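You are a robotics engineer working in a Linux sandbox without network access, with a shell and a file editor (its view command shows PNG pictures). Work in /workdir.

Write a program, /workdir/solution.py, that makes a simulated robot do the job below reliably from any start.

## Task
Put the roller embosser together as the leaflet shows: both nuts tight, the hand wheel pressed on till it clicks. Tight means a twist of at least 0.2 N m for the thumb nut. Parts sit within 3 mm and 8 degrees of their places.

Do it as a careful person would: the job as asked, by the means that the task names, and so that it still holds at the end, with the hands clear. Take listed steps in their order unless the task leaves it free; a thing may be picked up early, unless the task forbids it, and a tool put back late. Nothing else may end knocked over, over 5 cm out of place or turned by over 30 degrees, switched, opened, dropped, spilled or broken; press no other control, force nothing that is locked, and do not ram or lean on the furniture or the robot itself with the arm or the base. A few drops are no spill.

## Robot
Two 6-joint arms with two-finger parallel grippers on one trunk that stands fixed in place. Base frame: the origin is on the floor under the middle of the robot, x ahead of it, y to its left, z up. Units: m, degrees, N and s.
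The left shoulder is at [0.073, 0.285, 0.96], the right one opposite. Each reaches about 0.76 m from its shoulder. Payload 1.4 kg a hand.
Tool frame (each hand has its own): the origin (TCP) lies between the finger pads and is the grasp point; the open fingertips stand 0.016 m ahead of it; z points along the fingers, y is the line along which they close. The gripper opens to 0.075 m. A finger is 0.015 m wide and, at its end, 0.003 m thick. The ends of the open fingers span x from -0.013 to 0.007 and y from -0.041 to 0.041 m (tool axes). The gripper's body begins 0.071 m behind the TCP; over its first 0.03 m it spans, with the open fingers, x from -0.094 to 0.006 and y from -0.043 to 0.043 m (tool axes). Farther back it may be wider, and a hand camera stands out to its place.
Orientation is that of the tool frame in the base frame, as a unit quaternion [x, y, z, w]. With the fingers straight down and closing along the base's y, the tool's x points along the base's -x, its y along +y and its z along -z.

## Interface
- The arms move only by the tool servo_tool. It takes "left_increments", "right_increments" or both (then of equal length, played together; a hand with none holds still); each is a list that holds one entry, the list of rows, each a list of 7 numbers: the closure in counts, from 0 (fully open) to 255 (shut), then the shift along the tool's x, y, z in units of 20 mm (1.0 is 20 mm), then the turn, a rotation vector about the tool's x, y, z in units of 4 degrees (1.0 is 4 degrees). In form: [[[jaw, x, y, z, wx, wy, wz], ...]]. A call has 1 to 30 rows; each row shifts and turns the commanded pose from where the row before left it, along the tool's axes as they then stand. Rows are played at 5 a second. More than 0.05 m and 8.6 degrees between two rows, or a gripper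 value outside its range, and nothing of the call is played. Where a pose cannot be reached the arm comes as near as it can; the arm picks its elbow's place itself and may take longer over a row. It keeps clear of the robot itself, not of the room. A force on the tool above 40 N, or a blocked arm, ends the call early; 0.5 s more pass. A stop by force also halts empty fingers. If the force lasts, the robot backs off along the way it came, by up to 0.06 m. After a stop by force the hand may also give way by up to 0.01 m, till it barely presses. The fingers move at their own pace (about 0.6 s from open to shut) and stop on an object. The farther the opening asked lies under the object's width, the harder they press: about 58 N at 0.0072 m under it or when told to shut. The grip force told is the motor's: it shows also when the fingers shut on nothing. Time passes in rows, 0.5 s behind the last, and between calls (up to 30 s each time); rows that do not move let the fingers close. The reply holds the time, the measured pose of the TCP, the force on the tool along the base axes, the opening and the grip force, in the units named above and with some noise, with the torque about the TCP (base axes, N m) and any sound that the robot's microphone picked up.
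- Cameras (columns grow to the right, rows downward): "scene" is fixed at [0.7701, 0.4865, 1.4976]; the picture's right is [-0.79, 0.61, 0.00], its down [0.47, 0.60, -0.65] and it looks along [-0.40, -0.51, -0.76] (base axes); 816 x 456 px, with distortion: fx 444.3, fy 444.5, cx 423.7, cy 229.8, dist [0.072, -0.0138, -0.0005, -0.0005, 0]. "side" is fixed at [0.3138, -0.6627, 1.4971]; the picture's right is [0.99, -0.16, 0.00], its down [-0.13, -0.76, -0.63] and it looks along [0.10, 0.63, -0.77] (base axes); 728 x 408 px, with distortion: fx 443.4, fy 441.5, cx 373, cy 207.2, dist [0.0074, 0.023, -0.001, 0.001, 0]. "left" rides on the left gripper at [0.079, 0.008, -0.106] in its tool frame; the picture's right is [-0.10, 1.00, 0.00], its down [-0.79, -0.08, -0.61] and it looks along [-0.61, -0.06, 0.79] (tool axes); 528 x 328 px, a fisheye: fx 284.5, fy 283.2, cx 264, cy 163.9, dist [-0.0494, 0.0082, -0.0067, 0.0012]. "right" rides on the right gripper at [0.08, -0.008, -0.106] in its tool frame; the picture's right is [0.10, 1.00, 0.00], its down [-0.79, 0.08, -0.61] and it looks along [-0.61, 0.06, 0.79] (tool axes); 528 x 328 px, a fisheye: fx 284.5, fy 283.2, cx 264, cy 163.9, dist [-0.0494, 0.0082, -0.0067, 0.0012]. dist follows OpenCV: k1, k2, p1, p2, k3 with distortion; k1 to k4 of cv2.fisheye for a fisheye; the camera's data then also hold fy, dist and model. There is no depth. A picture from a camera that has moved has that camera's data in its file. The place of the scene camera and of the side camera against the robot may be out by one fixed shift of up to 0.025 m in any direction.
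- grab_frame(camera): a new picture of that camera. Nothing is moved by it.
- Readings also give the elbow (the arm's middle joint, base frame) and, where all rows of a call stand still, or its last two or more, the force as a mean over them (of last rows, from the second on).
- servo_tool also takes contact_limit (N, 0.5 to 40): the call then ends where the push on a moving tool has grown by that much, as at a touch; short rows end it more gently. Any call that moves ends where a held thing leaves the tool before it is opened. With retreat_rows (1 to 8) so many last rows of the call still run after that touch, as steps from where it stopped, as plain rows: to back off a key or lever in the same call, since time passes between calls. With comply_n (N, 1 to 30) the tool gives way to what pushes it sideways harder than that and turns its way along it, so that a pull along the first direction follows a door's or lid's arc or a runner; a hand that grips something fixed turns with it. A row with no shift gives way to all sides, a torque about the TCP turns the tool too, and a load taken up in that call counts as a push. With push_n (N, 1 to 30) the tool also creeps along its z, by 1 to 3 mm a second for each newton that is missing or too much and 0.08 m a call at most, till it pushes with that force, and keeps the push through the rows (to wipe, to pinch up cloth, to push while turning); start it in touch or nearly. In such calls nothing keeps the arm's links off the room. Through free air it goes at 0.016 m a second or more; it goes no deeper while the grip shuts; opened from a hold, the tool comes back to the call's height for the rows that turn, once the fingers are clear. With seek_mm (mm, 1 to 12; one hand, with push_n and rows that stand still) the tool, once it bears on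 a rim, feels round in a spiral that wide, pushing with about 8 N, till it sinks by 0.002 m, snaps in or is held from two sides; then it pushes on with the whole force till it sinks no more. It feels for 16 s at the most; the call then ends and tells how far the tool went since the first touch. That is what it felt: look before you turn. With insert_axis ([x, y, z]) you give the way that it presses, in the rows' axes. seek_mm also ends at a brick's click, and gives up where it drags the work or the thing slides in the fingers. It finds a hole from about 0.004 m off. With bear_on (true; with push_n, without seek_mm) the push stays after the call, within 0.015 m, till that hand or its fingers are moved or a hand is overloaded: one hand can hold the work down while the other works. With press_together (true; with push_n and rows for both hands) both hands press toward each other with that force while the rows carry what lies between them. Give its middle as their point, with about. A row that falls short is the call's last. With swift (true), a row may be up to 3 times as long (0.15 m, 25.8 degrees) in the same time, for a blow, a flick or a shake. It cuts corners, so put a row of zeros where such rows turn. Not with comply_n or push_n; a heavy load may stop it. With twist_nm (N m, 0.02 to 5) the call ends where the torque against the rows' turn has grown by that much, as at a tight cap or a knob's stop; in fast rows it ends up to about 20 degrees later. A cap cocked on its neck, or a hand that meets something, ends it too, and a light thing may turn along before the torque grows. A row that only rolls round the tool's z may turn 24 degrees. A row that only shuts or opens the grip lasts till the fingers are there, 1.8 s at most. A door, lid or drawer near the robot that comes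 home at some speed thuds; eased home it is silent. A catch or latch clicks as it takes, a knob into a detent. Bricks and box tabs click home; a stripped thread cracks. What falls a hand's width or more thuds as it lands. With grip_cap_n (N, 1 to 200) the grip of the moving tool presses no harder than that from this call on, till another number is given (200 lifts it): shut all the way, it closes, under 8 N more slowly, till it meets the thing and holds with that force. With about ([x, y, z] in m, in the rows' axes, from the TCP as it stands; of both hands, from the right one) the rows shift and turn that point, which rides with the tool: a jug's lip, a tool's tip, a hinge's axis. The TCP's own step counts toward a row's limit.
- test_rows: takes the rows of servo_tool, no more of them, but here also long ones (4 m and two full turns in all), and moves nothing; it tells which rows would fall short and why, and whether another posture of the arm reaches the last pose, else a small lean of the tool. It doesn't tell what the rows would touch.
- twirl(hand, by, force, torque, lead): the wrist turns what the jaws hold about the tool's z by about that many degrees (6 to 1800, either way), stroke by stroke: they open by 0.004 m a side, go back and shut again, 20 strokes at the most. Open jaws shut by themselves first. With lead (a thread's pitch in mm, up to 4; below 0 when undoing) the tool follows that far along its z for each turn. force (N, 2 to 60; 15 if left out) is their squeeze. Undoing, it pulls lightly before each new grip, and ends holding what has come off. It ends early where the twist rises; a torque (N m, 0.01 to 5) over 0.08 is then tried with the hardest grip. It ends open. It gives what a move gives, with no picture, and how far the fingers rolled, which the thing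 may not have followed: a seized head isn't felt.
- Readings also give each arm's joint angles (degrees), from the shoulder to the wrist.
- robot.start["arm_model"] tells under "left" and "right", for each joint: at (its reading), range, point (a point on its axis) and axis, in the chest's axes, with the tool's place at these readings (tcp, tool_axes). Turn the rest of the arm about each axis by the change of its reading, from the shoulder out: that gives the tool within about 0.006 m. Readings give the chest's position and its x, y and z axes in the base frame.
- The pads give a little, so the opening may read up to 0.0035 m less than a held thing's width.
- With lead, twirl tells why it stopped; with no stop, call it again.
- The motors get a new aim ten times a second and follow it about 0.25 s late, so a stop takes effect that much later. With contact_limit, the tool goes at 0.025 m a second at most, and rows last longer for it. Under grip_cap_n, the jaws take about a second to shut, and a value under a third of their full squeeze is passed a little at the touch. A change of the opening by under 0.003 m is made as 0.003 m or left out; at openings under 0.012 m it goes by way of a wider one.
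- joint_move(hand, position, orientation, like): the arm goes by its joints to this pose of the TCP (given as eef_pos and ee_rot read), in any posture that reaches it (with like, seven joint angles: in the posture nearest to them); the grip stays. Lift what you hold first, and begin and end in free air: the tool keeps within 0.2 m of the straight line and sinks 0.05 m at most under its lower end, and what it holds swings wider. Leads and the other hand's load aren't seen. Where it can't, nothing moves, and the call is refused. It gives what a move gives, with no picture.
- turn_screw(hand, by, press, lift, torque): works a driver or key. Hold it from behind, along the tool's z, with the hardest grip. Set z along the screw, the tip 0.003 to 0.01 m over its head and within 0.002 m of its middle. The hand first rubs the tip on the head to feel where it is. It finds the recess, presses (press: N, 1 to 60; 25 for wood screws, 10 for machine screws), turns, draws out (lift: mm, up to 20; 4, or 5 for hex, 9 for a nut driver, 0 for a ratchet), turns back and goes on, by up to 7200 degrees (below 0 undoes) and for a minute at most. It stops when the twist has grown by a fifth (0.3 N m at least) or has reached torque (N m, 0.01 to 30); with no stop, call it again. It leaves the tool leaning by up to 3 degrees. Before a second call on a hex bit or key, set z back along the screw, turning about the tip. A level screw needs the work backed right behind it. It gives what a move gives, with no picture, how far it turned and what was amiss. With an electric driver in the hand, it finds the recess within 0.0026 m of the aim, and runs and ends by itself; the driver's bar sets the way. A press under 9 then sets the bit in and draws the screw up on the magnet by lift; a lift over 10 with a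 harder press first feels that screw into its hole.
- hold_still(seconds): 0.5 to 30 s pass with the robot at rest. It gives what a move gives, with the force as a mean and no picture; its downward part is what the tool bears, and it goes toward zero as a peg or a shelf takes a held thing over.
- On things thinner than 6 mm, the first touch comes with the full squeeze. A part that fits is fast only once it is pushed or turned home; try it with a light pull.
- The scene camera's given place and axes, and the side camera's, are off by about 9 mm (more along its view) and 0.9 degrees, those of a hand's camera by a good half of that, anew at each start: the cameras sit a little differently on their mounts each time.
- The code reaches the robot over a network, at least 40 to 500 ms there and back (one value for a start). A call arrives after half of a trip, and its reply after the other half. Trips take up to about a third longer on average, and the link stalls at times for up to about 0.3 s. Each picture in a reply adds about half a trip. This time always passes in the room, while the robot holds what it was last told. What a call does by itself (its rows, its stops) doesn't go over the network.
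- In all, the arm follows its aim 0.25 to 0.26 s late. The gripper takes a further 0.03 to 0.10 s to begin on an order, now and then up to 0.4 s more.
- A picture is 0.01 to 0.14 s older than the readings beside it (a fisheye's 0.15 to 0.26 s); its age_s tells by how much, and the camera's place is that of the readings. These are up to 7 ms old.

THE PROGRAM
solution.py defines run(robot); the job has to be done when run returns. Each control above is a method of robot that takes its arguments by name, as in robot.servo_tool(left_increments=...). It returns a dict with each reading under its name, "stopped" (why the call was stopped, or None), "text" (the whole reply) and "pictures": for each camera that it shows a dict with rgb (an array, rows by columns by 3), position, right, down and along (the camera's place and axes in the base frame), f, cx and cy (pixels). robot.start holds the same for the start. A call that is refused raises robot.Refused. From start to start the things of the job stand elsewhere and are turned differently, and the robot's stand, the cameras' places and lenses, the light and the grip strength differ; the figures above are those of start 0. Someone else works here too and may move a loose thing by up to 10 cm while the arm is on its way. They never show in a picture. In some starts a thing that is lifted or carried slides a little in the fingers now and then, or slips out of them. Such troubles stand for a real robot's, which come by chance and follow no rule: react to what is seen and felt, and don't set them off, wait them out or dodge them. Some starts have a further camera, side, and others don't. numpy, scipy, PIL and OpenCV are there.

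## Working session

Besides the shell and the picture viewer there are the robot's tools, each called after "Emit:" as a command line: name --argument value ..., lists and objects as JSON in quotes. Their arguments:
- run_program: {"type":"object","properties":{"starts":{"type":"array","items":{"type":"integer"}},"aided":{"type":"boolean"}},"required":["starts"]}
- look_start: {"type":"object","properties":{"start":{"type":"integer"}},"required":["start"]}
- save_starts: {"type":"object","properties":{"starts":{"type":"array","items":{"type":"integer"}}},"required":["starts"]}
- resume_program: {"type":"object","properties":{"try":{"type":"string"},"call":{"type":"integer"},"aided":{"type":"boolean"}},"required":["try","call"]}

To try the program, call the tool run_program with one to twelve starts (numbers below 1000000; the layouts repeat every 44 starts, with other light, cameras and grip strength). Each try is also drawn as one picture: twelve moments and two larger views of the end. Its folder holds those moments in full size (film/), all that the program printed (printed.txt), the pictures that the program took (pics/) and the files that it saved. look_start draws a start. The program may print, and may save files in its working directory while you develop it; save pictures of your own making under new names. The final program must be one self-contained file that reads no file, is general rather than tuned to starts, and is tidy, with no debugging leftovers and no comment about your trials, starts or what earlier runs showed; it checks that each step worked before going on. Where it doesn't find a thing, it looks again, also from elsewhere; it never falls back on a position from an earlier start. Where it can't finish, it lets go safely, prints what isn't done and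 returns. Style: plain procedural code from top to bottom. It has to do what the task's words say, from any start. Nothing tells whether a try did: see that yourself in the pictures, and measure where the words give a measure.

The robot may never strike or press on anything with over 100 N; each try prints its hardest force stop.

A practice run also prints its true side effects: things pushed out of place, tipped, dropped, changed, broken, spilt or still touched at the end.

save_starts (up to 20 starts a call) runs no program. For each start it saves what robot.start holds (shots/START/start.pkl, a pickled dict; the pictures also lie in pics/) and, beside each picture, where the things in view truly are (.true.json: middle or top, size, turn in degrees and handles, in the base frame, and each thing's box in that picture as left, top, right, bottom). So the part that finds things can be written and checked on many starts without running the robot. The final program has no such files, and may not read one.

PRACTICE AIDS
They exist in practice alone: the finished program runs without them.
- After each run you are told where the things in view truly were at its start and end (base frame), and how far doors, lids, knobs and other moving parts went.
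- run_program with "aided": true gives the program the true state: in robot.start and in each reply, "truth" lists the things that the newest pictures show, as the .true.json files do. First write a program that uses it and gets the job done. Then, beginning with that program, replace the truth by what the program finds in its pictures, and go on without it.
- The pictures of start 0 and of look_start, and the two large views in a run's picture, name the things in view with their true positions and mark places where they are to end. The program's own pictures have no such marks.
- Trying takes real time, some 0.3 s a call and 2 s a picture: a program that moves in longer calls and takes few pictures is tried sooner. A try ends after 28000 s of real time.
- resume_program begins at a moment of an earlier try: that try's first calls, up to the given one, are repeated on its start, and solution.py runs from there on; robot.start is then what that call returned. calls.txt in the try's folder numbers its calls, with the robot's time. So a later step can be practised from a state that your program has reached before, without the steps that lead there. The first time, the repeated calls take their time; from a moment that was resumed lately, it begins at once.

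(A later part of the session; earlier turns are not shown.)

```bash
cd /workdir; cat src/k_plan.py
```

```text
# ---------------------------------------------------------------- planning how to take a part and where to put it

def seat(kind, name, y, z, x=0.0, turned=np.eye(4)):
    return {"kind": kind, "name": name, "pose": shift(x * MM, y * MM, z * MM) @ turned}


def pair(kind, name, z, turned=np.eye(4)):
    return [seat(kind, name, AXIS_Y, z, x, turned) for x in (-SLOT_X, SLOT_X)]


# The parts' places in the frame, in the leaflet's order.
SEATS = (pair("half", "lower half bearing", SILL + 7) + [seat("rubber", "rubber roller", AXIS_Y, SILL + 14)]
         + pair("double", "double bearing", SILL + 29) + [seat("flower", "flower roller", AXIS_Y, SILL + 44)]
         + pair("half", "upper half bearing", SILL + 51, turn(X, 180)) + pair("pad", "spring pad", SILL + 64)
         + [seat("bridge", "top bridge", AXIS_Y, POST_TOP + 3)]
         + [seat("nut", "thumb nut", AXIS_Y + s * STUD_Y, POST_TOP + 11, s * SLOT_X) for s in (-1, 1)]
         + [seat("feed", "feed plate", FEED_Y, FEED_TOP + 5.5), seat("wheel", "hand wheel", AXIS_Y, SILL + 14, 104)])
SLIDERS = ("half", "double", "pad")
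SMALL = SLIDERS + ("nut",)
HALF_TURNS = [np.eye(4), turn(Z, 180)]
ALL_HALF_TURNS = HALF_TURNS + [turn(X, 180), turn(Y, 180)]
ROLLS = [turn(X, angle) for angle in range(0, 360, 10)]
# The turns after which a part is the same as before.
SYMMETRIES = {"half": HALF_TURNS, "double": ALL_HALF_TURNS, "pad": ALL_HALF_TURNS, "bridge": HALF_TURNS, "feed": HALF_TURNS,
              "rubber": ROLLS, "flower": ROLLS, "wheel": ROLLS,
              "nut": [turn(Z, angle) @ turn(X, over) for angle in range(0, 360, 15) for over in (0, 180)]}


def patch(*boxes):
    """Points a millimetre apart on flat boxes."""
    return np.vstack([np.stack(np.meshgrid(*[spaced(*sorted(span), 1) for span in np.reshape(box, (3, 2))]), -1).reshape(-1, 3) for box in boxes])


def pinches(axis, width, lobes, anchors, depths, least, angles=range(0, 360, 10), extra=0.0):
    """Grasps across an axis, with an anchor so far before the TCP, whose fingers cover the least area (mm2) of each lobe."""
    closing, first, found = np.eye(3)[axis], Z if axis < 2 else X, []
    for angle in angles:
        along = -spin(np.radians(angle) * closing) @ first
        for sign in (1, -1):
            axes = np.transpose([np.cross(sign * closing, along), sign * closing, along])
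            for anchor in anchors:
                for aside, depth in [(aside, depth) for aside in (0, -4) for depth in depths]:
                    tcp = anchor - axes @ (aside, 0, depth)
                    x, _, z = np.transpose((np.vstack(lobes) - tcp) @ axes)
                    covered = (z < 14.5) & (x < 5.5) & (x > np.interp(-z, -FINGER[:, 0], FINGER[:, 1]) + 1)
                    area = min(part.sum() for part in np.split(covered, len(lobes)))
                    if area >= least:
                        cost = extra + 12 * np.sqrt(least / area) + 0.3 * abs(aside) + 0.08 * np.linalg.norm(anchor)
                        found.append((pose(axes, tcp * MM), width * MM, cost, axis))
    return found


def slider_grasps(height, upper, lower):
    top, middle = height / 2, [np.zeros(3)]
    face = patch((0, 0, -5.5, 5.5, lower - top, top - upper), *[(0, 0, t * 5.5, t * 16, -top, top) for t in (-1, 1)])
    depths = (5, 9, 12, 15, 19) if height > 20 else (5, 8, 10, 11.5, 13, 14.5)
    return (pinches(0, 19, [face], middle, depths, 40)
            + pinches(1, 32, [patch((s * 6.5, s * 9.5, 0, 0, -top, top)) for s in (-1, 1)], middle, depths, 5, extra=8)
            + [grasp for s in (-1, 1) for grasp in pinches(1, 32, [patch((s * 6.5, s * 9.5, 0, 0, -top, top))], [s * 8 * X], (6, 10), 22, extra=30)]
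            + pinches(2, height, [patch((-9.5, 9.5, t * 5.5, t * 11, 0, 0)) for t in (-1, 1)], middle, (5, 8, 10), 8, extra=5))


def make_grasps(kind):
    """The grasps of a kind of part: poses of the tool in its frame, widths, costs and closing axes."""
    from_above, middle = range(-50, 51, 10), [np.zeros(3)]
    if kind in SLIDERS:
        found = slider_grasps(*{"half": (14, 5, 0), "double": (30, 5, 5), "pad": (12, 0, 0)}[kind])
    elif kind in ROLLERS:
        found = pinches(1, 30, [patch((-49, 49, 0, 0, -1.5, 1.5))], np.outer((0, -15, 15, -28, 28), X), (5, 8), 30, from_above)
    elif kind == "bridge":
        found = pinches(1, 24, [patch((-66, 66, 0, 0, -3, 3))], np.outer((0, -25, 25, -50, 50), X), (9, 11, 12.5, 14), 10, from_above)
        found += pinches(0, 24, [patch((80, 80, 13, 30, -3, 3))], [np.array([80, 22.5, 0])], (11, 12.5, 14), 15, from_above, 30)
        found += pinches(0, 24, [patch((80, 80, -13, -30, -3, 3))], [np.array([80, -22.5, 0])], (11, 12.5, 14), 15, from_above, 30)
    elif kind == "feed":
        found = pinches(1, 44, [patch((-66, 66, 0, 0, -5.5, -1.5))], np.outer((0, -20, 20), X) - 3.5 * Z, (8, 10, 12), 25, from_above)
        found += pinches(0, 3, [patch((48.5, 48.5, -22, 22, -1.5, 5.5))], np.outer((-12, 12), Y) + (48.5, 0, 2), (11, 12.5, 14), 20, from_above)
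    elif kind == "nut":
        found = pinches(1, 26, [patch((-1.5, 1.5, 0, 0, -5, 5))], middle, (9, 11, 12, 13.5), 12, range(-90, 91, 10))
        found += pinches(2, 10, [patch((-9, 9, -9, 9, 0, 0))], middle, (10, 14), 40, [90], 5)
    else:
        found = pinches(1, 48, [patch((-7, 7, 0, 0, -1.5, 1.5))], middle, (5,), 25, from_above)
        found += pinches(0, 14, [patch((0, 0, -17, 17, -17, 17))], middle, (10, 18), 60, [0], 5)
    return dict(zip(("poses", "widths", "costs", "axes"), map(np.array, zip(*found))))


def rise_past(pieces, points, direction, margin):
    """How far the points have to move in a direction to be past the convex pieces, grown by the margin, for good."""
    planes, starts = np.vstack(pieces), np.cumsum([0] + [len(piece) for piece in pieces[:-1]])
    slope = planes[:, :3] @ direction
    slope[np.abs(slope) < 1e-6] = 1e-6
    where = (margin - planes[:, 3:] - planes[:, :3] @ points.T) / slope[:, None]
    leave = np.minimum.reduceat(np.where(slope[:, None] > 0, where, np.inf), starts)
    enter = np.maximum.reduceat(np.where(slope[:, None] < 0, where, -np.inf), starts)
    return leave[enter < leave].max(initial=-1.0)


def needed_rise(tool, opening, things, direction, margin):
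    """How far the gripper has to be drawn back in a direction to be clear of the things from there on."""
    gripper, rises = gripper_shape(opening), [-1.0]
    for thing in things:
        local = inverse(thing["pose"]) @ tool
        points, corners, way = apply(local, gripper["points"]), thing["shape"]["corners"], direction @ thing["pose"][:3, :3]
        low, high = corners.min(0) - 0.03, corners.max(0) + 0.03
        near = ((points > low) & (points < high)).all(1)
        if near.any():
            rises.append(rise_past(thing["shape"]["pieces"], points[near], way, margin))
            if thing["kind"] not in ("ground", "leaflet", "stand"):
                edges = apply(inverse(local), thing["shape"]["points"][::2])
                rises.append(rise_past(gripper["pieces"], edges[np.abs(edges[:, 1]) < 0.07], -direction @ tool[:3, :3], margin))
    return max(rises)


# The gripper's outermost points: those of a finger, which move with it, and those of the body and the camera.
FINGER_POINTS = np.array([(6, 0, 16), (-4.7, 0, 16), (6, 2.6, 16), (-4.7, 2.6, 16), (-13.2, 2, 8), (-12, 8, -12), (-45, 7, -26), (-94, 10, -42)]) * MM
BODY_POINTS = np.array([(x, y, z) for x, half_width, z in ((-96, 48, -56), (8, 48, -56), (98, 22, -92)) for y in (-half_width, 0, half_width)]) * MM
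LEAST_GAP = {"bridge": 0.2 * MM, "nut": 0.8 * MM}
# How far a part may be left to fall or slide into its place, and onto the mat.
MOST_DROP, MOST_DROP_ON_MAT = {"half": 18 * MM, "double": 12 * MM, "pad": 6 * MM, "rubber": 3 * MM, "flower": 3 * MM}, 5 * MM
REGRASP_COST = 45
HOVER = 0.04
# Turns of the tool against a grasp (degrees). A part squares itself in closing fingers, and falls flat where it is let go tipped.
SQUARE = [(0, 0, 0)]
ASKEW = [(a, 0, b) for a in (0, 12, -12, 24, -24) for b in (0, 12, -12, 24, -24)]
TIPPED = [(0, a, 0) for a in (0, 12, -12, 24, -24)]


def outer_points(tools, openings):
    """For each tool pose and opening, the gripper's outermost points."""
    finger = FINGER_POINTS + np.multiply.outer(openings, Y / 2)[:, None]
    points = np.hstack([finger, finger * (1, -1, 1), np.tile(BODY_POINTS, (len(tools), 1, 1))])
    return points @ tools[:, :3, :3].transpose(0, 2, 1) + tools[:, None, :3, 3]


def touching(points, things):
    """Which sets of points have one inside one of the things."""
    found = np.zeros(len(points), bool)
    if len(points):
        low, high = points.min((0, 1)), points.max((0, 1))
        for thing in things:
            corners = apply(thing["pose"], thing["shape"]["corners"])
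            if (corners.min(0) < high).all() and (corners.max(0) > low).all():
                near = ((points > corners.min(0)) & (points < corners.max(0))).all(2) & ~found[:, None]
                found[np.nonzero(near)[0][distance_to(thing["shape"]["pieces"], apply(inverse(thing["pose"]), points[near])) < 0]] = True
    return found


def reach_costs(cell, tools):
    """For each arm and tool pose, a cost that grows with the tilt and near the joints' ends; infinite beyond them."""
    costs = []
    for arm in cell["arms"]:
        room = joint_room(arm, tools)
        close = np.maximum(0.15 - np.hypot(*(tools[:, :2, 3] - arm["shoulder"][:2]).T), 0)
        roll = np.abs(np.degrees(joints_at(arm, tools)[:, 4:])) @ (0.05, 0.03)
        costs.append(np.where(room > 0, 0.2 * np.maximum(9 - room, 0) ** 2 + 1000 * close + roll, np.inf))
    return np.array(costs) + 0.005 * np.degrees(np.arccos(np.clip(-tools[:, 2, 2], -1, 1))) ** 2


def obstacles(cell, thing):
    return [other for other in cell["things"] + [cell["rests"], cell["leaflet"]] if other is not thing]


def station(cell, thing, where, role, skews=SQUARE):
    """A pose where a part is taken, laid down or seated, with the costs of that by arm, variant (symmetry and skew) and grasp."""
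    kind = thing["kind"]
    if kind not in cell["grasps"]:
        cell["grasps"][kind] = make_grasps(kind)
    grasps, symmetries = cell["grasps"][kind], np.array(SYMMETRIES[kind] * len(skews))
    skews = np.repeat(skews, len(SYMMETRIES[kind]), axis=0)
    turns = np.array([nudged(np.eye(4), np.r_[0, 0, 0, np.radians(skew)], 0.01 * Z) for skew in skews])
    poses, sizes = where @ symmetries, np.linalg.norm(skews, axis=1)
    usable = np.einsum("vi,gij,vj->vg", poses[:, 2, :3], grasps["poses"][:, :3, :3], turns[:, :3, 2]) < -0.55
    if role == "seat":
        usable &= grasps["axes"] == (0 if kind in SLIDERS + ("feed",) else 1)
    variant, grasp = np.nonzero(usable)
    tools = poses[variant] @ grasps["poses"][grasp] @ turns[variant]
    drops = {"take": 0 * sizes, "lay": MOST_DROP_ON_MAT + 0.2 * MM * sizes, "seat": 0 * sizes + MOST_DROP.get(kind, 0)}[role]
    points = outer_points(tools, grasps["widths"][grasp] + 5 * MM) + drops[variant, None, None] * Z
    free = ~touching(points, [cell["ground"], STAND] + obstacles(cell, thing))
    costs = np.full((2,) + usable.shape, np.inf, np.float32)
    costs[:, variant[free], grasp[free]] = reach_costs(cell, tools[free]) + grasps["costs"][grasp[free]] / 2 + sizes[variant[free]]
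    return {"role": role, "poses": poses, "symmetries": symmetries, "turns": turns, "sizes": sizes, "drops": drops,
            "costs": costs, "best": costs.min(1), "checked": {}}


def check_grasp(cell, thing, place, variant, grasp):
    """Raises the cost of a grasp at a station by what stands in its way, and notes how it is done. Returns the rise in cost."""
    kind, grasps, others = thing["kind"], cell["grasps"][thing["kind"]], obstacles(cell, thing)
    tool, width = place["poses"][variant] @ grasps["poses"][grasp] @ place["turns"][variant], grasps["widths"][grasp]
    held, rise, extra = tool @ inverse(grasps["poses"][grasp]), 0.0, np.inf
    way = cell["frame"]["pose"][:3, 0] if (kind, place["role"]) == ("wheel", "seat") else Z
    if place["role"] == "take":
        for side, margin, cost in ((7, 3, 0), (4.5, 2, 6), (3, 0.8, 20)):
            opening = min(width + (2 * side + 0.45 * place["sizes"][variant]) * MM, 0.074)
            if (needed_rise(tool, opening, [cell["ground"]], Z, LEAST_GAP.get(kind, 1.2 * MM)) <= 0
                    and needed_rise(tool, opening, others, -tool[:3, 2], margin * MM) <= 0):
                eye = apply(tool, cell["arms"][0]["mount"][:3, 3] * (1, 0, 1) - HOVER * Z)
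                extra = cost + 40 * blocked(STAND["shape"]["pieces"], thing["pose"][None, :3, 3] - 0.015 * X, eye)[0]
                break
    else:
        opening = width + (5 if place["role"] == "seat" else 12) * MM
        rise = max(needed_rise(tool, opening, others + [cell["ground"]], way, 1.5 * MM), needed_rise(tool, width, others, way, 1.5 * MM), 0)
        if place["role"] == "lay":
            rise = max(rise, cell["mat"]["pose"][2, 3] - apply(held, thing["shape"]["corners"])[:, 2].min())
        if rise <= place["drops"][variant]:
            extra = 700 * rise
    if extra < np.inf and needed_rise(shift(*0.03 * way[:2]) @ tool, opening, [STAND], Z, 0.012) > 0:
        extra = np.inf
    place["checked"][variant, grasp] = {"opening": opening, "rise": rise, "held": held, "pose": place["poses"][variant],
                                        "symmetry": place["symmetries"][variant], "skew": place["turns"][variant]}
    place["costs"][:, variant, grasp] += extra
    place["best"][:, grasp] = place["costs"][:, :, grasp].min(1)
    return extra


def cheapest_way(start, stages, goal):
    """The cheapest series of moves from the start by way of up to two stages: its cost, and for each move its ends, arm and grasp."""
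    arriving, onward = [goal["best"]], []
    if stages:
        laying, taking = [np.array([stage[end]["best"] for stage in stages]) for end in (0, 1)]
        for _ in range(2):
            onward.append((taking + arriving[-1]).min((1, 2)) + REGRASP_COST)
            arriving.append((laying + onward[-1][:, None, None]).min(0))
    totals = [(start["best"] + table).min() for table in arriving]
    moves, here = [], start
    for level in range(int(np.argmin(totals)), -1, -1):
        arm, grasp = np.unravel_index((here["best"] + arriving[level]).argmin(), here["best"].shape)
        there, following = stages[np.argmin(laying[:, arm, grasp] + onward[level - 1])] if level else (goal, None)
        moves.append((here, there, arm, grasp))
        here = following
    return min(totals), moves


def first_move(cell, thing, start, stages, goal, bound=np.inf):
    """The first move on the cheapest way all of whose grasps are free of obstacles, or None if that costs more than the bound."""
    for _ in range(1500):
        cost, moves = cheapest_way(start, stages, goal)
        if cost >= bound:
            break
        ends = [(place, place["costs"][arm, :, grasp].argmin(), grasp) for here, there, arm, grasp in moves for place in (here, there)]
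        if not any(end[1:] not in end[0]["checked"] and check_grasp(cell, thing, *end) > 2 for end in ends):
            (_, there, arm, grasp), grasps = moves[0], cell["grasps"][thing["kind"]]
            taking, release = [place["checked"][variant, grasp] for place, variant, _ in ends[:2]]
            return {"cost": cost, "moves": len(moves), "thing": thing, "arm": cell["arms"][arm], "final": there["role"] == "seat", "release": release,
                    "grasp": grasps["poses"][grasp], "width": grasps["widths"][grasp], **{key: taking[key] for key in ("opening", "symmetry", "skew")}}
    return None


def room_on_mat(cell, things):
    """For each spot of the grid, how far it is from the things; tall things count as nearer."""
    room = np.full(GRID.shape[:2], np.inf)
    for thing in things:
        points = apply(inverse(cell["mat"]["pose"]) @ thing["pose"], thing["shape"]["skin"])
        for height in (-1, 0.02, 0.04, 0.08):
            free = np.ones(GRID.shape[:2], np.uint8)
            free[grid_places(points[points[:, 2] > height])] = 0
            room = np.minimum(room, 4 * MM * cv2.distanceTransform(free, cv2.DIST_L2, 5) - 0.6 * max(height, 0))
    return room


def grid_places(points):
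    """The rows and columns of the grid's spots nearest to points given on the mat."""
    places = ((points[..., :2] - GRID[0, 0, :2]) / (4 * MM)).round().astype(int)
    return tuple(np.moveaxis(np.clip(places, 0, np.array(GRID.shape[:2]) - 1), -1, 0))


def resting_places(cell, thing, avoid=()):
    """Poses in which the part can lie on the mat: for each way of lying and each arm, one that it reaches well and that has room round it."""
    kind, mat, found = thing["kind"], cell["mat"]["pose"], []
    room = room_on_mat(cell, cell["things"] + [cell["rests"]] + list(avoid))
    spots = GRID[::3, ::3][(np.abs(GRID[::3, ::3, :2]) < (MAT_HALF - 30) * MM).all(2)]
    distances = [np.abs(np.linalg.norm((apply(mat, spots) - arm["shoulder"])[:, :2], axis=1) - 0.31) for arm in cell["arms"]]
    for lie in [lie for lie, _ in LIES[kind] if lie is UPRIGHT or kind == "half" and lie is not ON_END]:
        for yaw in range(0, 360 if kind == "wheel" or lie is ON_SIDE else 180, 20):
            outline_points = spots[:, None] + apply(turn(Z, yaw) @ lie, thing["shape"]["points"][::12])
            crowding = 4 * np.maximum(0.03 - room[grid_places(outline_points)].min(1), 0)
            crowding += 2 * np.maximum(np.abs(outline_points[..., :2]) - MAT_HALF * MM, 0).max((1, 2))
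            for distance in distances:
                best = np.argmin(distance + crowding + (crowding > 0.1))
                found.append(resting(cell, kind, mat @ shift(*spots[best]) @ turn(Z, yaw) @ lie))
    return found


def plan_move(cell, things, where):
    """The next move of whichever of the parts is most easily brought to a pose in the frame, or None."""
    kind, best = things[0]["kind"], None
    goal = station(cell, things[0], where, "seat")
    for taking, laying, good_enough in ((SQUARE, None, 55), (ASKEW, None, 70), (ASKEW, SQUARE, 130), (ASKEW, TIPPED, np.inf)):
        places = resting_places(cell, things[0]) if laying and kind not in ROLLERS else []
        stages = [(station(cell, things[0], place, "lay", laying if kind in SMALL else SQUARE), station(cell, things[0], place, "take")) for place in places]
        for thing in things:
            start = station(cell, thing, thing["pose"], "take", taking if kind in SMALL + ("bridge",) else SQUARE)
            best = first_move(cell, thing, start, stages, goal, best["cost"] if best else np.inf) or best
        if best and best["cost"] < good_enough:
            break
    return best


def plan_aside(cell, thing, avoid):
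    """A move of a part to a free spot that is clear of the things to be avoided, or None."""
    start, best = station(cell, thing, thing["pose"], "take", ASKEW), None
    for place in resting_places(cell, thing, avoid):
        best = first_move(cell, thing, start, [], station(cell, thing, place, "lay", TIPPED), best["cost"] if best else np.inf) or best
    return best
```

```bash
cd /workdir; cat src/l_handle.py src/m_frame.py
```

```text
# ---------------------------------------------------------------- taking a part and setting it down

def advance(cell, arm, tool, speed=0.08, share=1.0, **options):
    """Moves the command by what lies between the tool and a pose, so that the arm's present lag is made up for."""
    step = share * gap(arm["read"], reading_for(arm, tool))
    return play(cell, [(arm, line(arm["aim"], nudged(arm["aim"], step), speed))], **options)


def settle_at(cell, arm, tool, tolerance=0.8 * MM, tries=3):
    for _ in range(tries):
        distance, angle = apart(tool_now(arm), tool)
        if distance > tolerance or angle > 0.8:
            advance(cell, arm, tool, share=0.85)


def refit(cell, view, thing):
    """Fits a loose part to a close view. Returns whether it is still about there."""
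    kind, guesses = thing["kind"], []
    for look_alike in [np.eye(4)] + [turn(X, 180)] * (kind == "half"):
        guess = make_thing(kind, thing["pose"] @ look_alike, spread_of((3.5 * MM, 3.5 * MM, 1.5 * MM), (1.5, 1.5, 6 if kind in SLIDERS else 1.5)))
        others = [other for other in cell["things"] if other is not thing]
        search_thing([view], guess, others)
        settle(cell, [view], guess, others, (4, 3, 2))
        guesses.append(guess)
    if max(guess["support"] for guess in guesses) < LEAST_SUPPORT[kind] + 0.12 and SHAPES[kind]["radius"] < 0.04:
        study_colours(cell, view, thing)
        turns = [pose(cell["mat"]["pose"][:3, :3]) @ one for one in orientations(kind)]
        guesses += filter(None, [fit_at(cell, [view], [evidence(view, kind)], kind, thing["pose"][:3, 3], turns, others, 0.014)])
    best = max(guesses, key=merit)
    thing["pose"], thing["support"] = best["pose"], best["support"]
    return best["support"] > LEAST_SUPPORT[kind] and best["seen"] > 60


def grasp_pose(plan):
    """The planned grasp on the part as it is now known."""
    return plan["thing"]["pose"] @ plan["symmetry"] @ plan["grasp"] @ plan["skew"]


def hover_over(cell, plan):
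    """Brings the open fingers over the part and looks at it. Returns whether it is there."""
    arm = plan["arm"]
    park(cell, other_arm(cell, arm))
    arm["asked"] = max(plan["opening"], 0.04)
    travel(cell, arm, grasp_pose(plan) @ shift(z=-HOVER))
    view = take_view(cell, arm)
    align(cell, view, plan["thing"])
    return refit(cell, view, plan["thing"])


def take(cell, plan):
    """Closes the fingers on the part and lifts it. Returns whether it is in the hand."""
    arm, thing, tool = plan["arm"], plan["thing"], grasp_pose(plan)
    arm["asked"] = plan["opening"]
    advance(cell, arm, tool @ shift(z=-0.018))
    settle_at(cell, arm, tool @ shift(z=-0.018), 1.2 * MM, 2)
    advance(cell, arm, tool)
    settle_at(cell, arm, tool, 1.2 * MM, 1)
    set_opening(cell, arm, 0.0)
    holds = abs(arm["opening"] - plan["width"] + MM) < 3 * MM
    if holds:
        in_hand = inverse(tool_now(arm)) @ thing["pose"] @ plan["symmetry"]
        arm["held"], arm["in hand"] = thing, squared_up(in_hand, inverse(plan["grasp"]))
        arm["as taken"] = arm["in hand"]
    else:
        set_opening(cell, arm, plan["opening"])
    advance(cell, arm, shift(z=0.03) @ tool_now(arm))
    return holds and still_held(arm, plan)


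def squared_up(in_hand, planned):
    """The pose in the hand that the closing fingers leave: as planned, but for what can slide between flat pads."""
    return nudged(planned, gap(planned, in_hand) * (1, 0, 1, 0, 1, 0))


def still_held(arm, plan):
    if abs(arm["opening"] - plan["width"] + MM) > 3 * MM:
        arm["held"] = None
    return arm["held"] is not None


def let_go(cell, arm, opening, away):
    """Opens the fingers, draws the hand back so far, and raises it clear of everything."""
    set_opening(cell, arm, opening)
    arm["held"] = None
    back = shift(*away) @ tool_now(arm)
    way = [reading_for(arm, tool) for tool in (back, shift(z=needed_lift(cell, arm, back)) @ back)]
    way = [nudged(arm["aim"], gap(arm["read"], reading)) for reading in way]
    play(cell, [(arm, line(arm["aim"], way[0], 0.06) + line(way[0], way[1], 0.12))])


def move_frame(cell, where):
    """Notes a new pose of the frame, with all that is in it."""
    for thing in cell["things"]:
        if thing["seat"]:
            thing["pose"] = where @ thing["seat"]["pose"]
    cell["frame"]["pose"] = where


def fit_held(cell, view):
    """Fits the pose in the hand of what the hand holds."""
    arm = view["arm"]
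    held, tool = arm["held"], tool_now(arm)
    held["pose"], held["spread"] = tool @ arm["in hand"], spread_of((1.5 * MM, 0.6 * MM, 1.2 * MM), (1.2, 4, 1.2), tool[:3, :3])
    held["expected"] = tool @ arm["as taken"]
    search_thing([view], held, cell["things"])
    adjust([view], [held], (4, 3, 3, 2, 2), cell["things"])
    del held["expected"]
    arm["in hand"] = inverse(tool) @ held["pose"]


def set_down(cell, plan):
    """Lays the held part on the mat, to take it anew from there."""
    arm, thing, end = plan["arm"], plan["thing"], plan["end"]
    travel(cell, arm, shift(z=0.02) @ end @ inverse(arm["in hand"]))
    if not still_held(arm, plan):
        return
    view = take_view(cell, arm)
    align(cell, view, thing)
    fit_held(cell, view)
    settle_at(cell, arm, shift(z=0.008) @ end @ inverse(arm["in hand"]), 1.5 * MM)
    advance(cell, arm, shift(z=-2.5 * MM) @ end @ inverse(arm["in hand"]), 0.03)
    let_go(cell, arm, plan["release"]["opening"], -0.025 * tool_now(arm)[:3, 2])
    thing["pose"] = end


def look_at_frame(cell, arm, doubt=1.0):
    """Takes a view and fits the frame, the hand's place and the pose of what it holds. Returns the view."""
    view = take_view(cell, arm)
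    frame = make_thing("frame", cell["frame"]["pose"], spread_of((2.5 * MM * doubt, 2.5 * MM * doubt, 0.01 * MM), (0.01, 0.01, doubt)))
    others = [thing for thing in cell["things"] if thing is not cell["frame"]]
    view["camera"] = tool_now(arm) @ arm["mount"]
    search_camera(view, [frame], others, spread_of(2 * MM * doubt, 0.6 * doubt))
    adjust([view], [frame], (4, 3, 3, 2, 2), others, CAMERA_SPREAD)
    move_frame(cell, frame["pose"])
    cell["frame"]["support"] = frame["support"]
    arm["beyond"] = gap(true_tool(arm, arm["read"]), view["camera"] @ inverse(arm["mount"]))
    if arm["held"]:
        fit_held(cell, view)
    return view


# ---------------------------------------------------------------- sliding the frame to where both hands reach it

WORK_SPOT, WORK_YAW = np.array([0.375, 0.0]), 122
BASE_HALF = np.array([94, 62.5]) * MM


def working_place(cell):
    """The pose for the frame: near the robot, with room to turn there, and with its back to the right arm."""
    on_mat = GRID[::2, ::2].reshape(-1, 3)
    spots = apply(cell["mat"]["pose"], on_mat[(np.abs(on_mat[:, 0] + 0.03) < 0.071) & (np.abs(on_mat[:, 1]) < 0.13)])
    costs = (np.linalg.norm(spots[:, :2] - WORK_SPOT, axis=1) / 0.1) ** 2 + 100 * np.maximum(WORK_SPOT[0] - spots[:, 0], 0)
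    for thing in cell["things"] + [cell["rests"]]:
        if thing is not cell["frame"]:
            points = apply(thing["pose"], thing["shape"]["points"][::6])
            room = np.linalg.norm(spots[:, None, :2] - points[:, :2], axis=2).min(1) - np.linalg.norm(BASE_HALF)
            costs += np.minimum((np.maximum(0.05 - room, 0) / 0.025) ** 4, 0.7 if thing["kind"] in SMALL else np.inf)
    return shift(*spots[costs.argmin()]) @ turn(Z, WORK_YAW)


def frame_path(start, end):
    """Poses of the frame while it first slides and then turns."""
    step = gap(start, end) * (1, 1, 0, 0, 0, 1)
    slides, turns = int(np.linalg.norm(step[:3]) / 0.009), int(np.degrees(abs(step[5])) / 4.5)
    shares = [(k / slides, 0) for k in range(slides)] + [(1, k / turns) for k in range(turns)] + [(1, 1)]
    return np.array([nudged(start, step * np.repeat(share, 3)) for share in shares])


def in_the_way(thing, path):
    points = apply(thing["pose"], thing["shape"]["points"][::6])
    gaps = [np.linalg.norm(np.maximum(np.abs(apply(inverse(one), points)[:, :2]) - BASE_HALF, 0), axis=1).min() for one in path]
    return min(gaps) < min(0.02, gaps[0] - 0.003) or gaps[-1] < 0.025


def post_grasps():
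    """Grasps on the frame's tall posts, with their widths, whose open fingers are clear of the frame."""
    found, frame = [], [make_thing("frame", np.eye(4))]
    for x in (-SLOT_X, SLOT_X):
        for axis, width, y in ((0, 12, AXIS_Y - STUD_Y), (0, 12, AXIS_Y + STUD_Y), (1, 60, AXIS_Y)):
            for tilt in range(-40, 41, 10):
                for closing in np.outer((1, -1), np.eye(3)[axis]):
                    along = -spin(np.radians(tilt) * closing) @ Z
                    tool = pose(np.transpose([np.cross(closing, along), closing, along]), np.array([x, y, 74]) * MM) @ shift(4 * MM)
                    opening = min((width + 22) * MM, 0.075)
                    if outer_points(tool[None], [opening])[0, :, 2].min() > 0.052 and needed_rise(tool, opening, frame, -along, 4 * MM) <= 0:
                        found.append((tool, width * MM, opening))
    return found


def plan_drag(cell, path):
    """The arm and grasp that take the frame farthest along its path, and the part of the path that they manage."""
    grasps, choices = post_grasps(), []
    tools = path @ np.array([grasp for grasp, _, _ in grasps])[:, None]
    all_costs = reach_costs(cell, tools.reshape(-1, 4, 4)).reshape(2, len(grasps), -1)
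    for arm, arm_costs in zip(cell["arms"], all_costs):
        for grasp, costs in zip(grasps, arm_costs):
            count = np.argmax(np.r_[costs > 22, True])
            if count:
                choices.append((count - 0.1 * costs[:count].max() - 0.1 * costs[0], count, arm, grasp))
    best = None
    for mark, count, arm, (grasp, width, opening) in sorted(choices, key=lambda choice: -choice[0]):
        if best and mark <= best["mark"]:
            break
        free = next((k for k in range(0, count, 3) if needed_rise(path[k] @ grasp, opening, [STAND, cell["leaflet"]], Z, 0.022) > 0), count + 2) - 2
        if free > 1 and (not best or mark - count + free > best["mark"]):
            best = {"mark": mark - count + free, "path": path[:free], "thing": cell["frame"], "arm": arm, "grasp": grasp,
                    "width": width, "opening": opening, "symmetry": np.eye(4), "skew": np.eye(4)}
    return best


def drag(cell, plan):
    """Takes the frame by a post, slides it along the planned path and lets it go."""
    arm, frame = plan["arm"], cell["frame"]
    settle_at(cell, arm, grasp_pose(plan) @ shift(z=-HOVER), 2 * MM, 1)
    advance(cell, arm, grasp_pose(plan))
    set_opening(cell, arm, 0.0)
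    if abs(arm["opening"] - plan["width"] + MM) < 4 * MM:
        in_hand, sag = inverse(tool_now(arm)) @ frame["pose"], gap(arm["read"], arm["aim"])
        tools = [one @ inverse(in_hand) for one in frame_path(frame["pose"], plan["path"][-1])]
        way = [nudged(reading_for(arm, tool), sag) for tool in tools]
        play(cell, [(arm, [step for a, b in zip([arm["aim"]] + way, way) for step in line(a, b)] + way[-1:])])
        log('dragged', gap(tool_now(arm), tools[-1]) * U); state(cell, arm)
        behind = gap(tool_now(arm), tools[-1]) * (0.8, 0.8, 0, 0, 0, 0.8)
        play(cell, [(arm, line(arm["aim"], nudged(arm["aim"], behind), 0.04))])
        log('dragged', gap(tool_now(arm), tools[-1]) * U); state(cell, arm)
        play(cell, [(arm, line(arm["aim"], nudged(arm["read"], sag), 0.06))])
        log('relaxed', gap(tool_now(arm), tools[-1]) * U); state(cell, arm)
        step = gap(frame["pose"], tool_now(arm) @ in_hand)
        move_frame(cell, shift(*step[:2]) @ pose(spin(heading((tool_now(arm) @ in_hand)[:3, 0]) * np.pi / 180 * Z), frame["pose"][:3, 3]))
    let_go(cell, arm, plan["opening"], -0.05 * tool_now(arm)[:3, 2])


def fit_frame(cell, view, doubt):
    """Fits the frame, which may be so far (m) from where it was. Returns whether the view bears it out."""
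    guess = make_thing("frame", cell["frame"]["pose"], spread_of((doubt, doubt, 0.01 * MM), (0.01, 0.01, 500 * doubt)))
    others = [thing for thing in cell["things"] if thing is not cell["frame"]]
    search_thing([view], guess, others)
    adjust([view], [guess], (5, 4, 3, 3, 2, 2), others)
    log('fit_frame %.2f' % guess['support'], gap(cell['frame']['pose'], guess['pose']) * U)
    if guess["support"] > LEAST_SUPPORT["frame"]:
        move_frame(cell, guess["pose"])
    return guess["support"] > LEAST_SUPPORT["frame"]


def find_frame(cell):
    """Looks at the frame, and searches for it if it isn't there."""
    frame = cell["frame"]
    spot = apply(frame["pose"], 0.04 * Z)
    view = view_of(cell, best_viewer(cell, spot), spot, 0.25)
    align(cell, view, frame)
    if not fit_frame(cell, view, 0.008):
        built = [thing for thing in cell["things"] if thing is frame or thing["seat"]]
        cell["things"] = [thing for thing in cell["things"] if not (thing is frame or thing["seat"])]
        search(cell, "frame", frame["pose"][:3, 3])
        if missing(cell, "frame"):
            raise Trouble("the frame was not found")
        found = cell["things"].pop()
        cell["things"] += built
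        move_frame(cell, found["pose"])


def bring_frame(cell):
    """Slides and turns the frame to its working place, first laying aside what is in its way."""
    goal, frame = working_place(cell), cell["frame"]
    for _ in range(8):
        distance, angle = apart(frame["pose"], goal)
        if distance < 0.022 and angle < 10:
            return
        path = frame_path(frame["pose"], goal)
        ghosts = [make_thing("frame", one) for one in path[::-6]]
        for thing in [thing for thing in cell["things"] if thing["kind"] in SMALL and not thing["seat"] and in_the_way(thing, path)]:
            lay_aside(cell, thing, ghosts)
        plan = plan_drag(cell, path)
        if not plan:
            return
        log('DRAG', plan['arm']['hand'], len(plan['path']), len(path), plan['width'])
        arm = plan["arm"]
        park(cell, other_arm(cell, arm))
        arm["asked"] = plan["opening"]
        travel(cell, arm, grasp_pose(plan) @ shift(z=-0.06))
        before = frame["pose"]
        look_at_frame(cell, arm)
        if frame["support"] > LEAST_SUPPORT["frame"]:
            drag(cell, plan)
        else:
            move_frame(cell, before)
        find_frame(cell)
```

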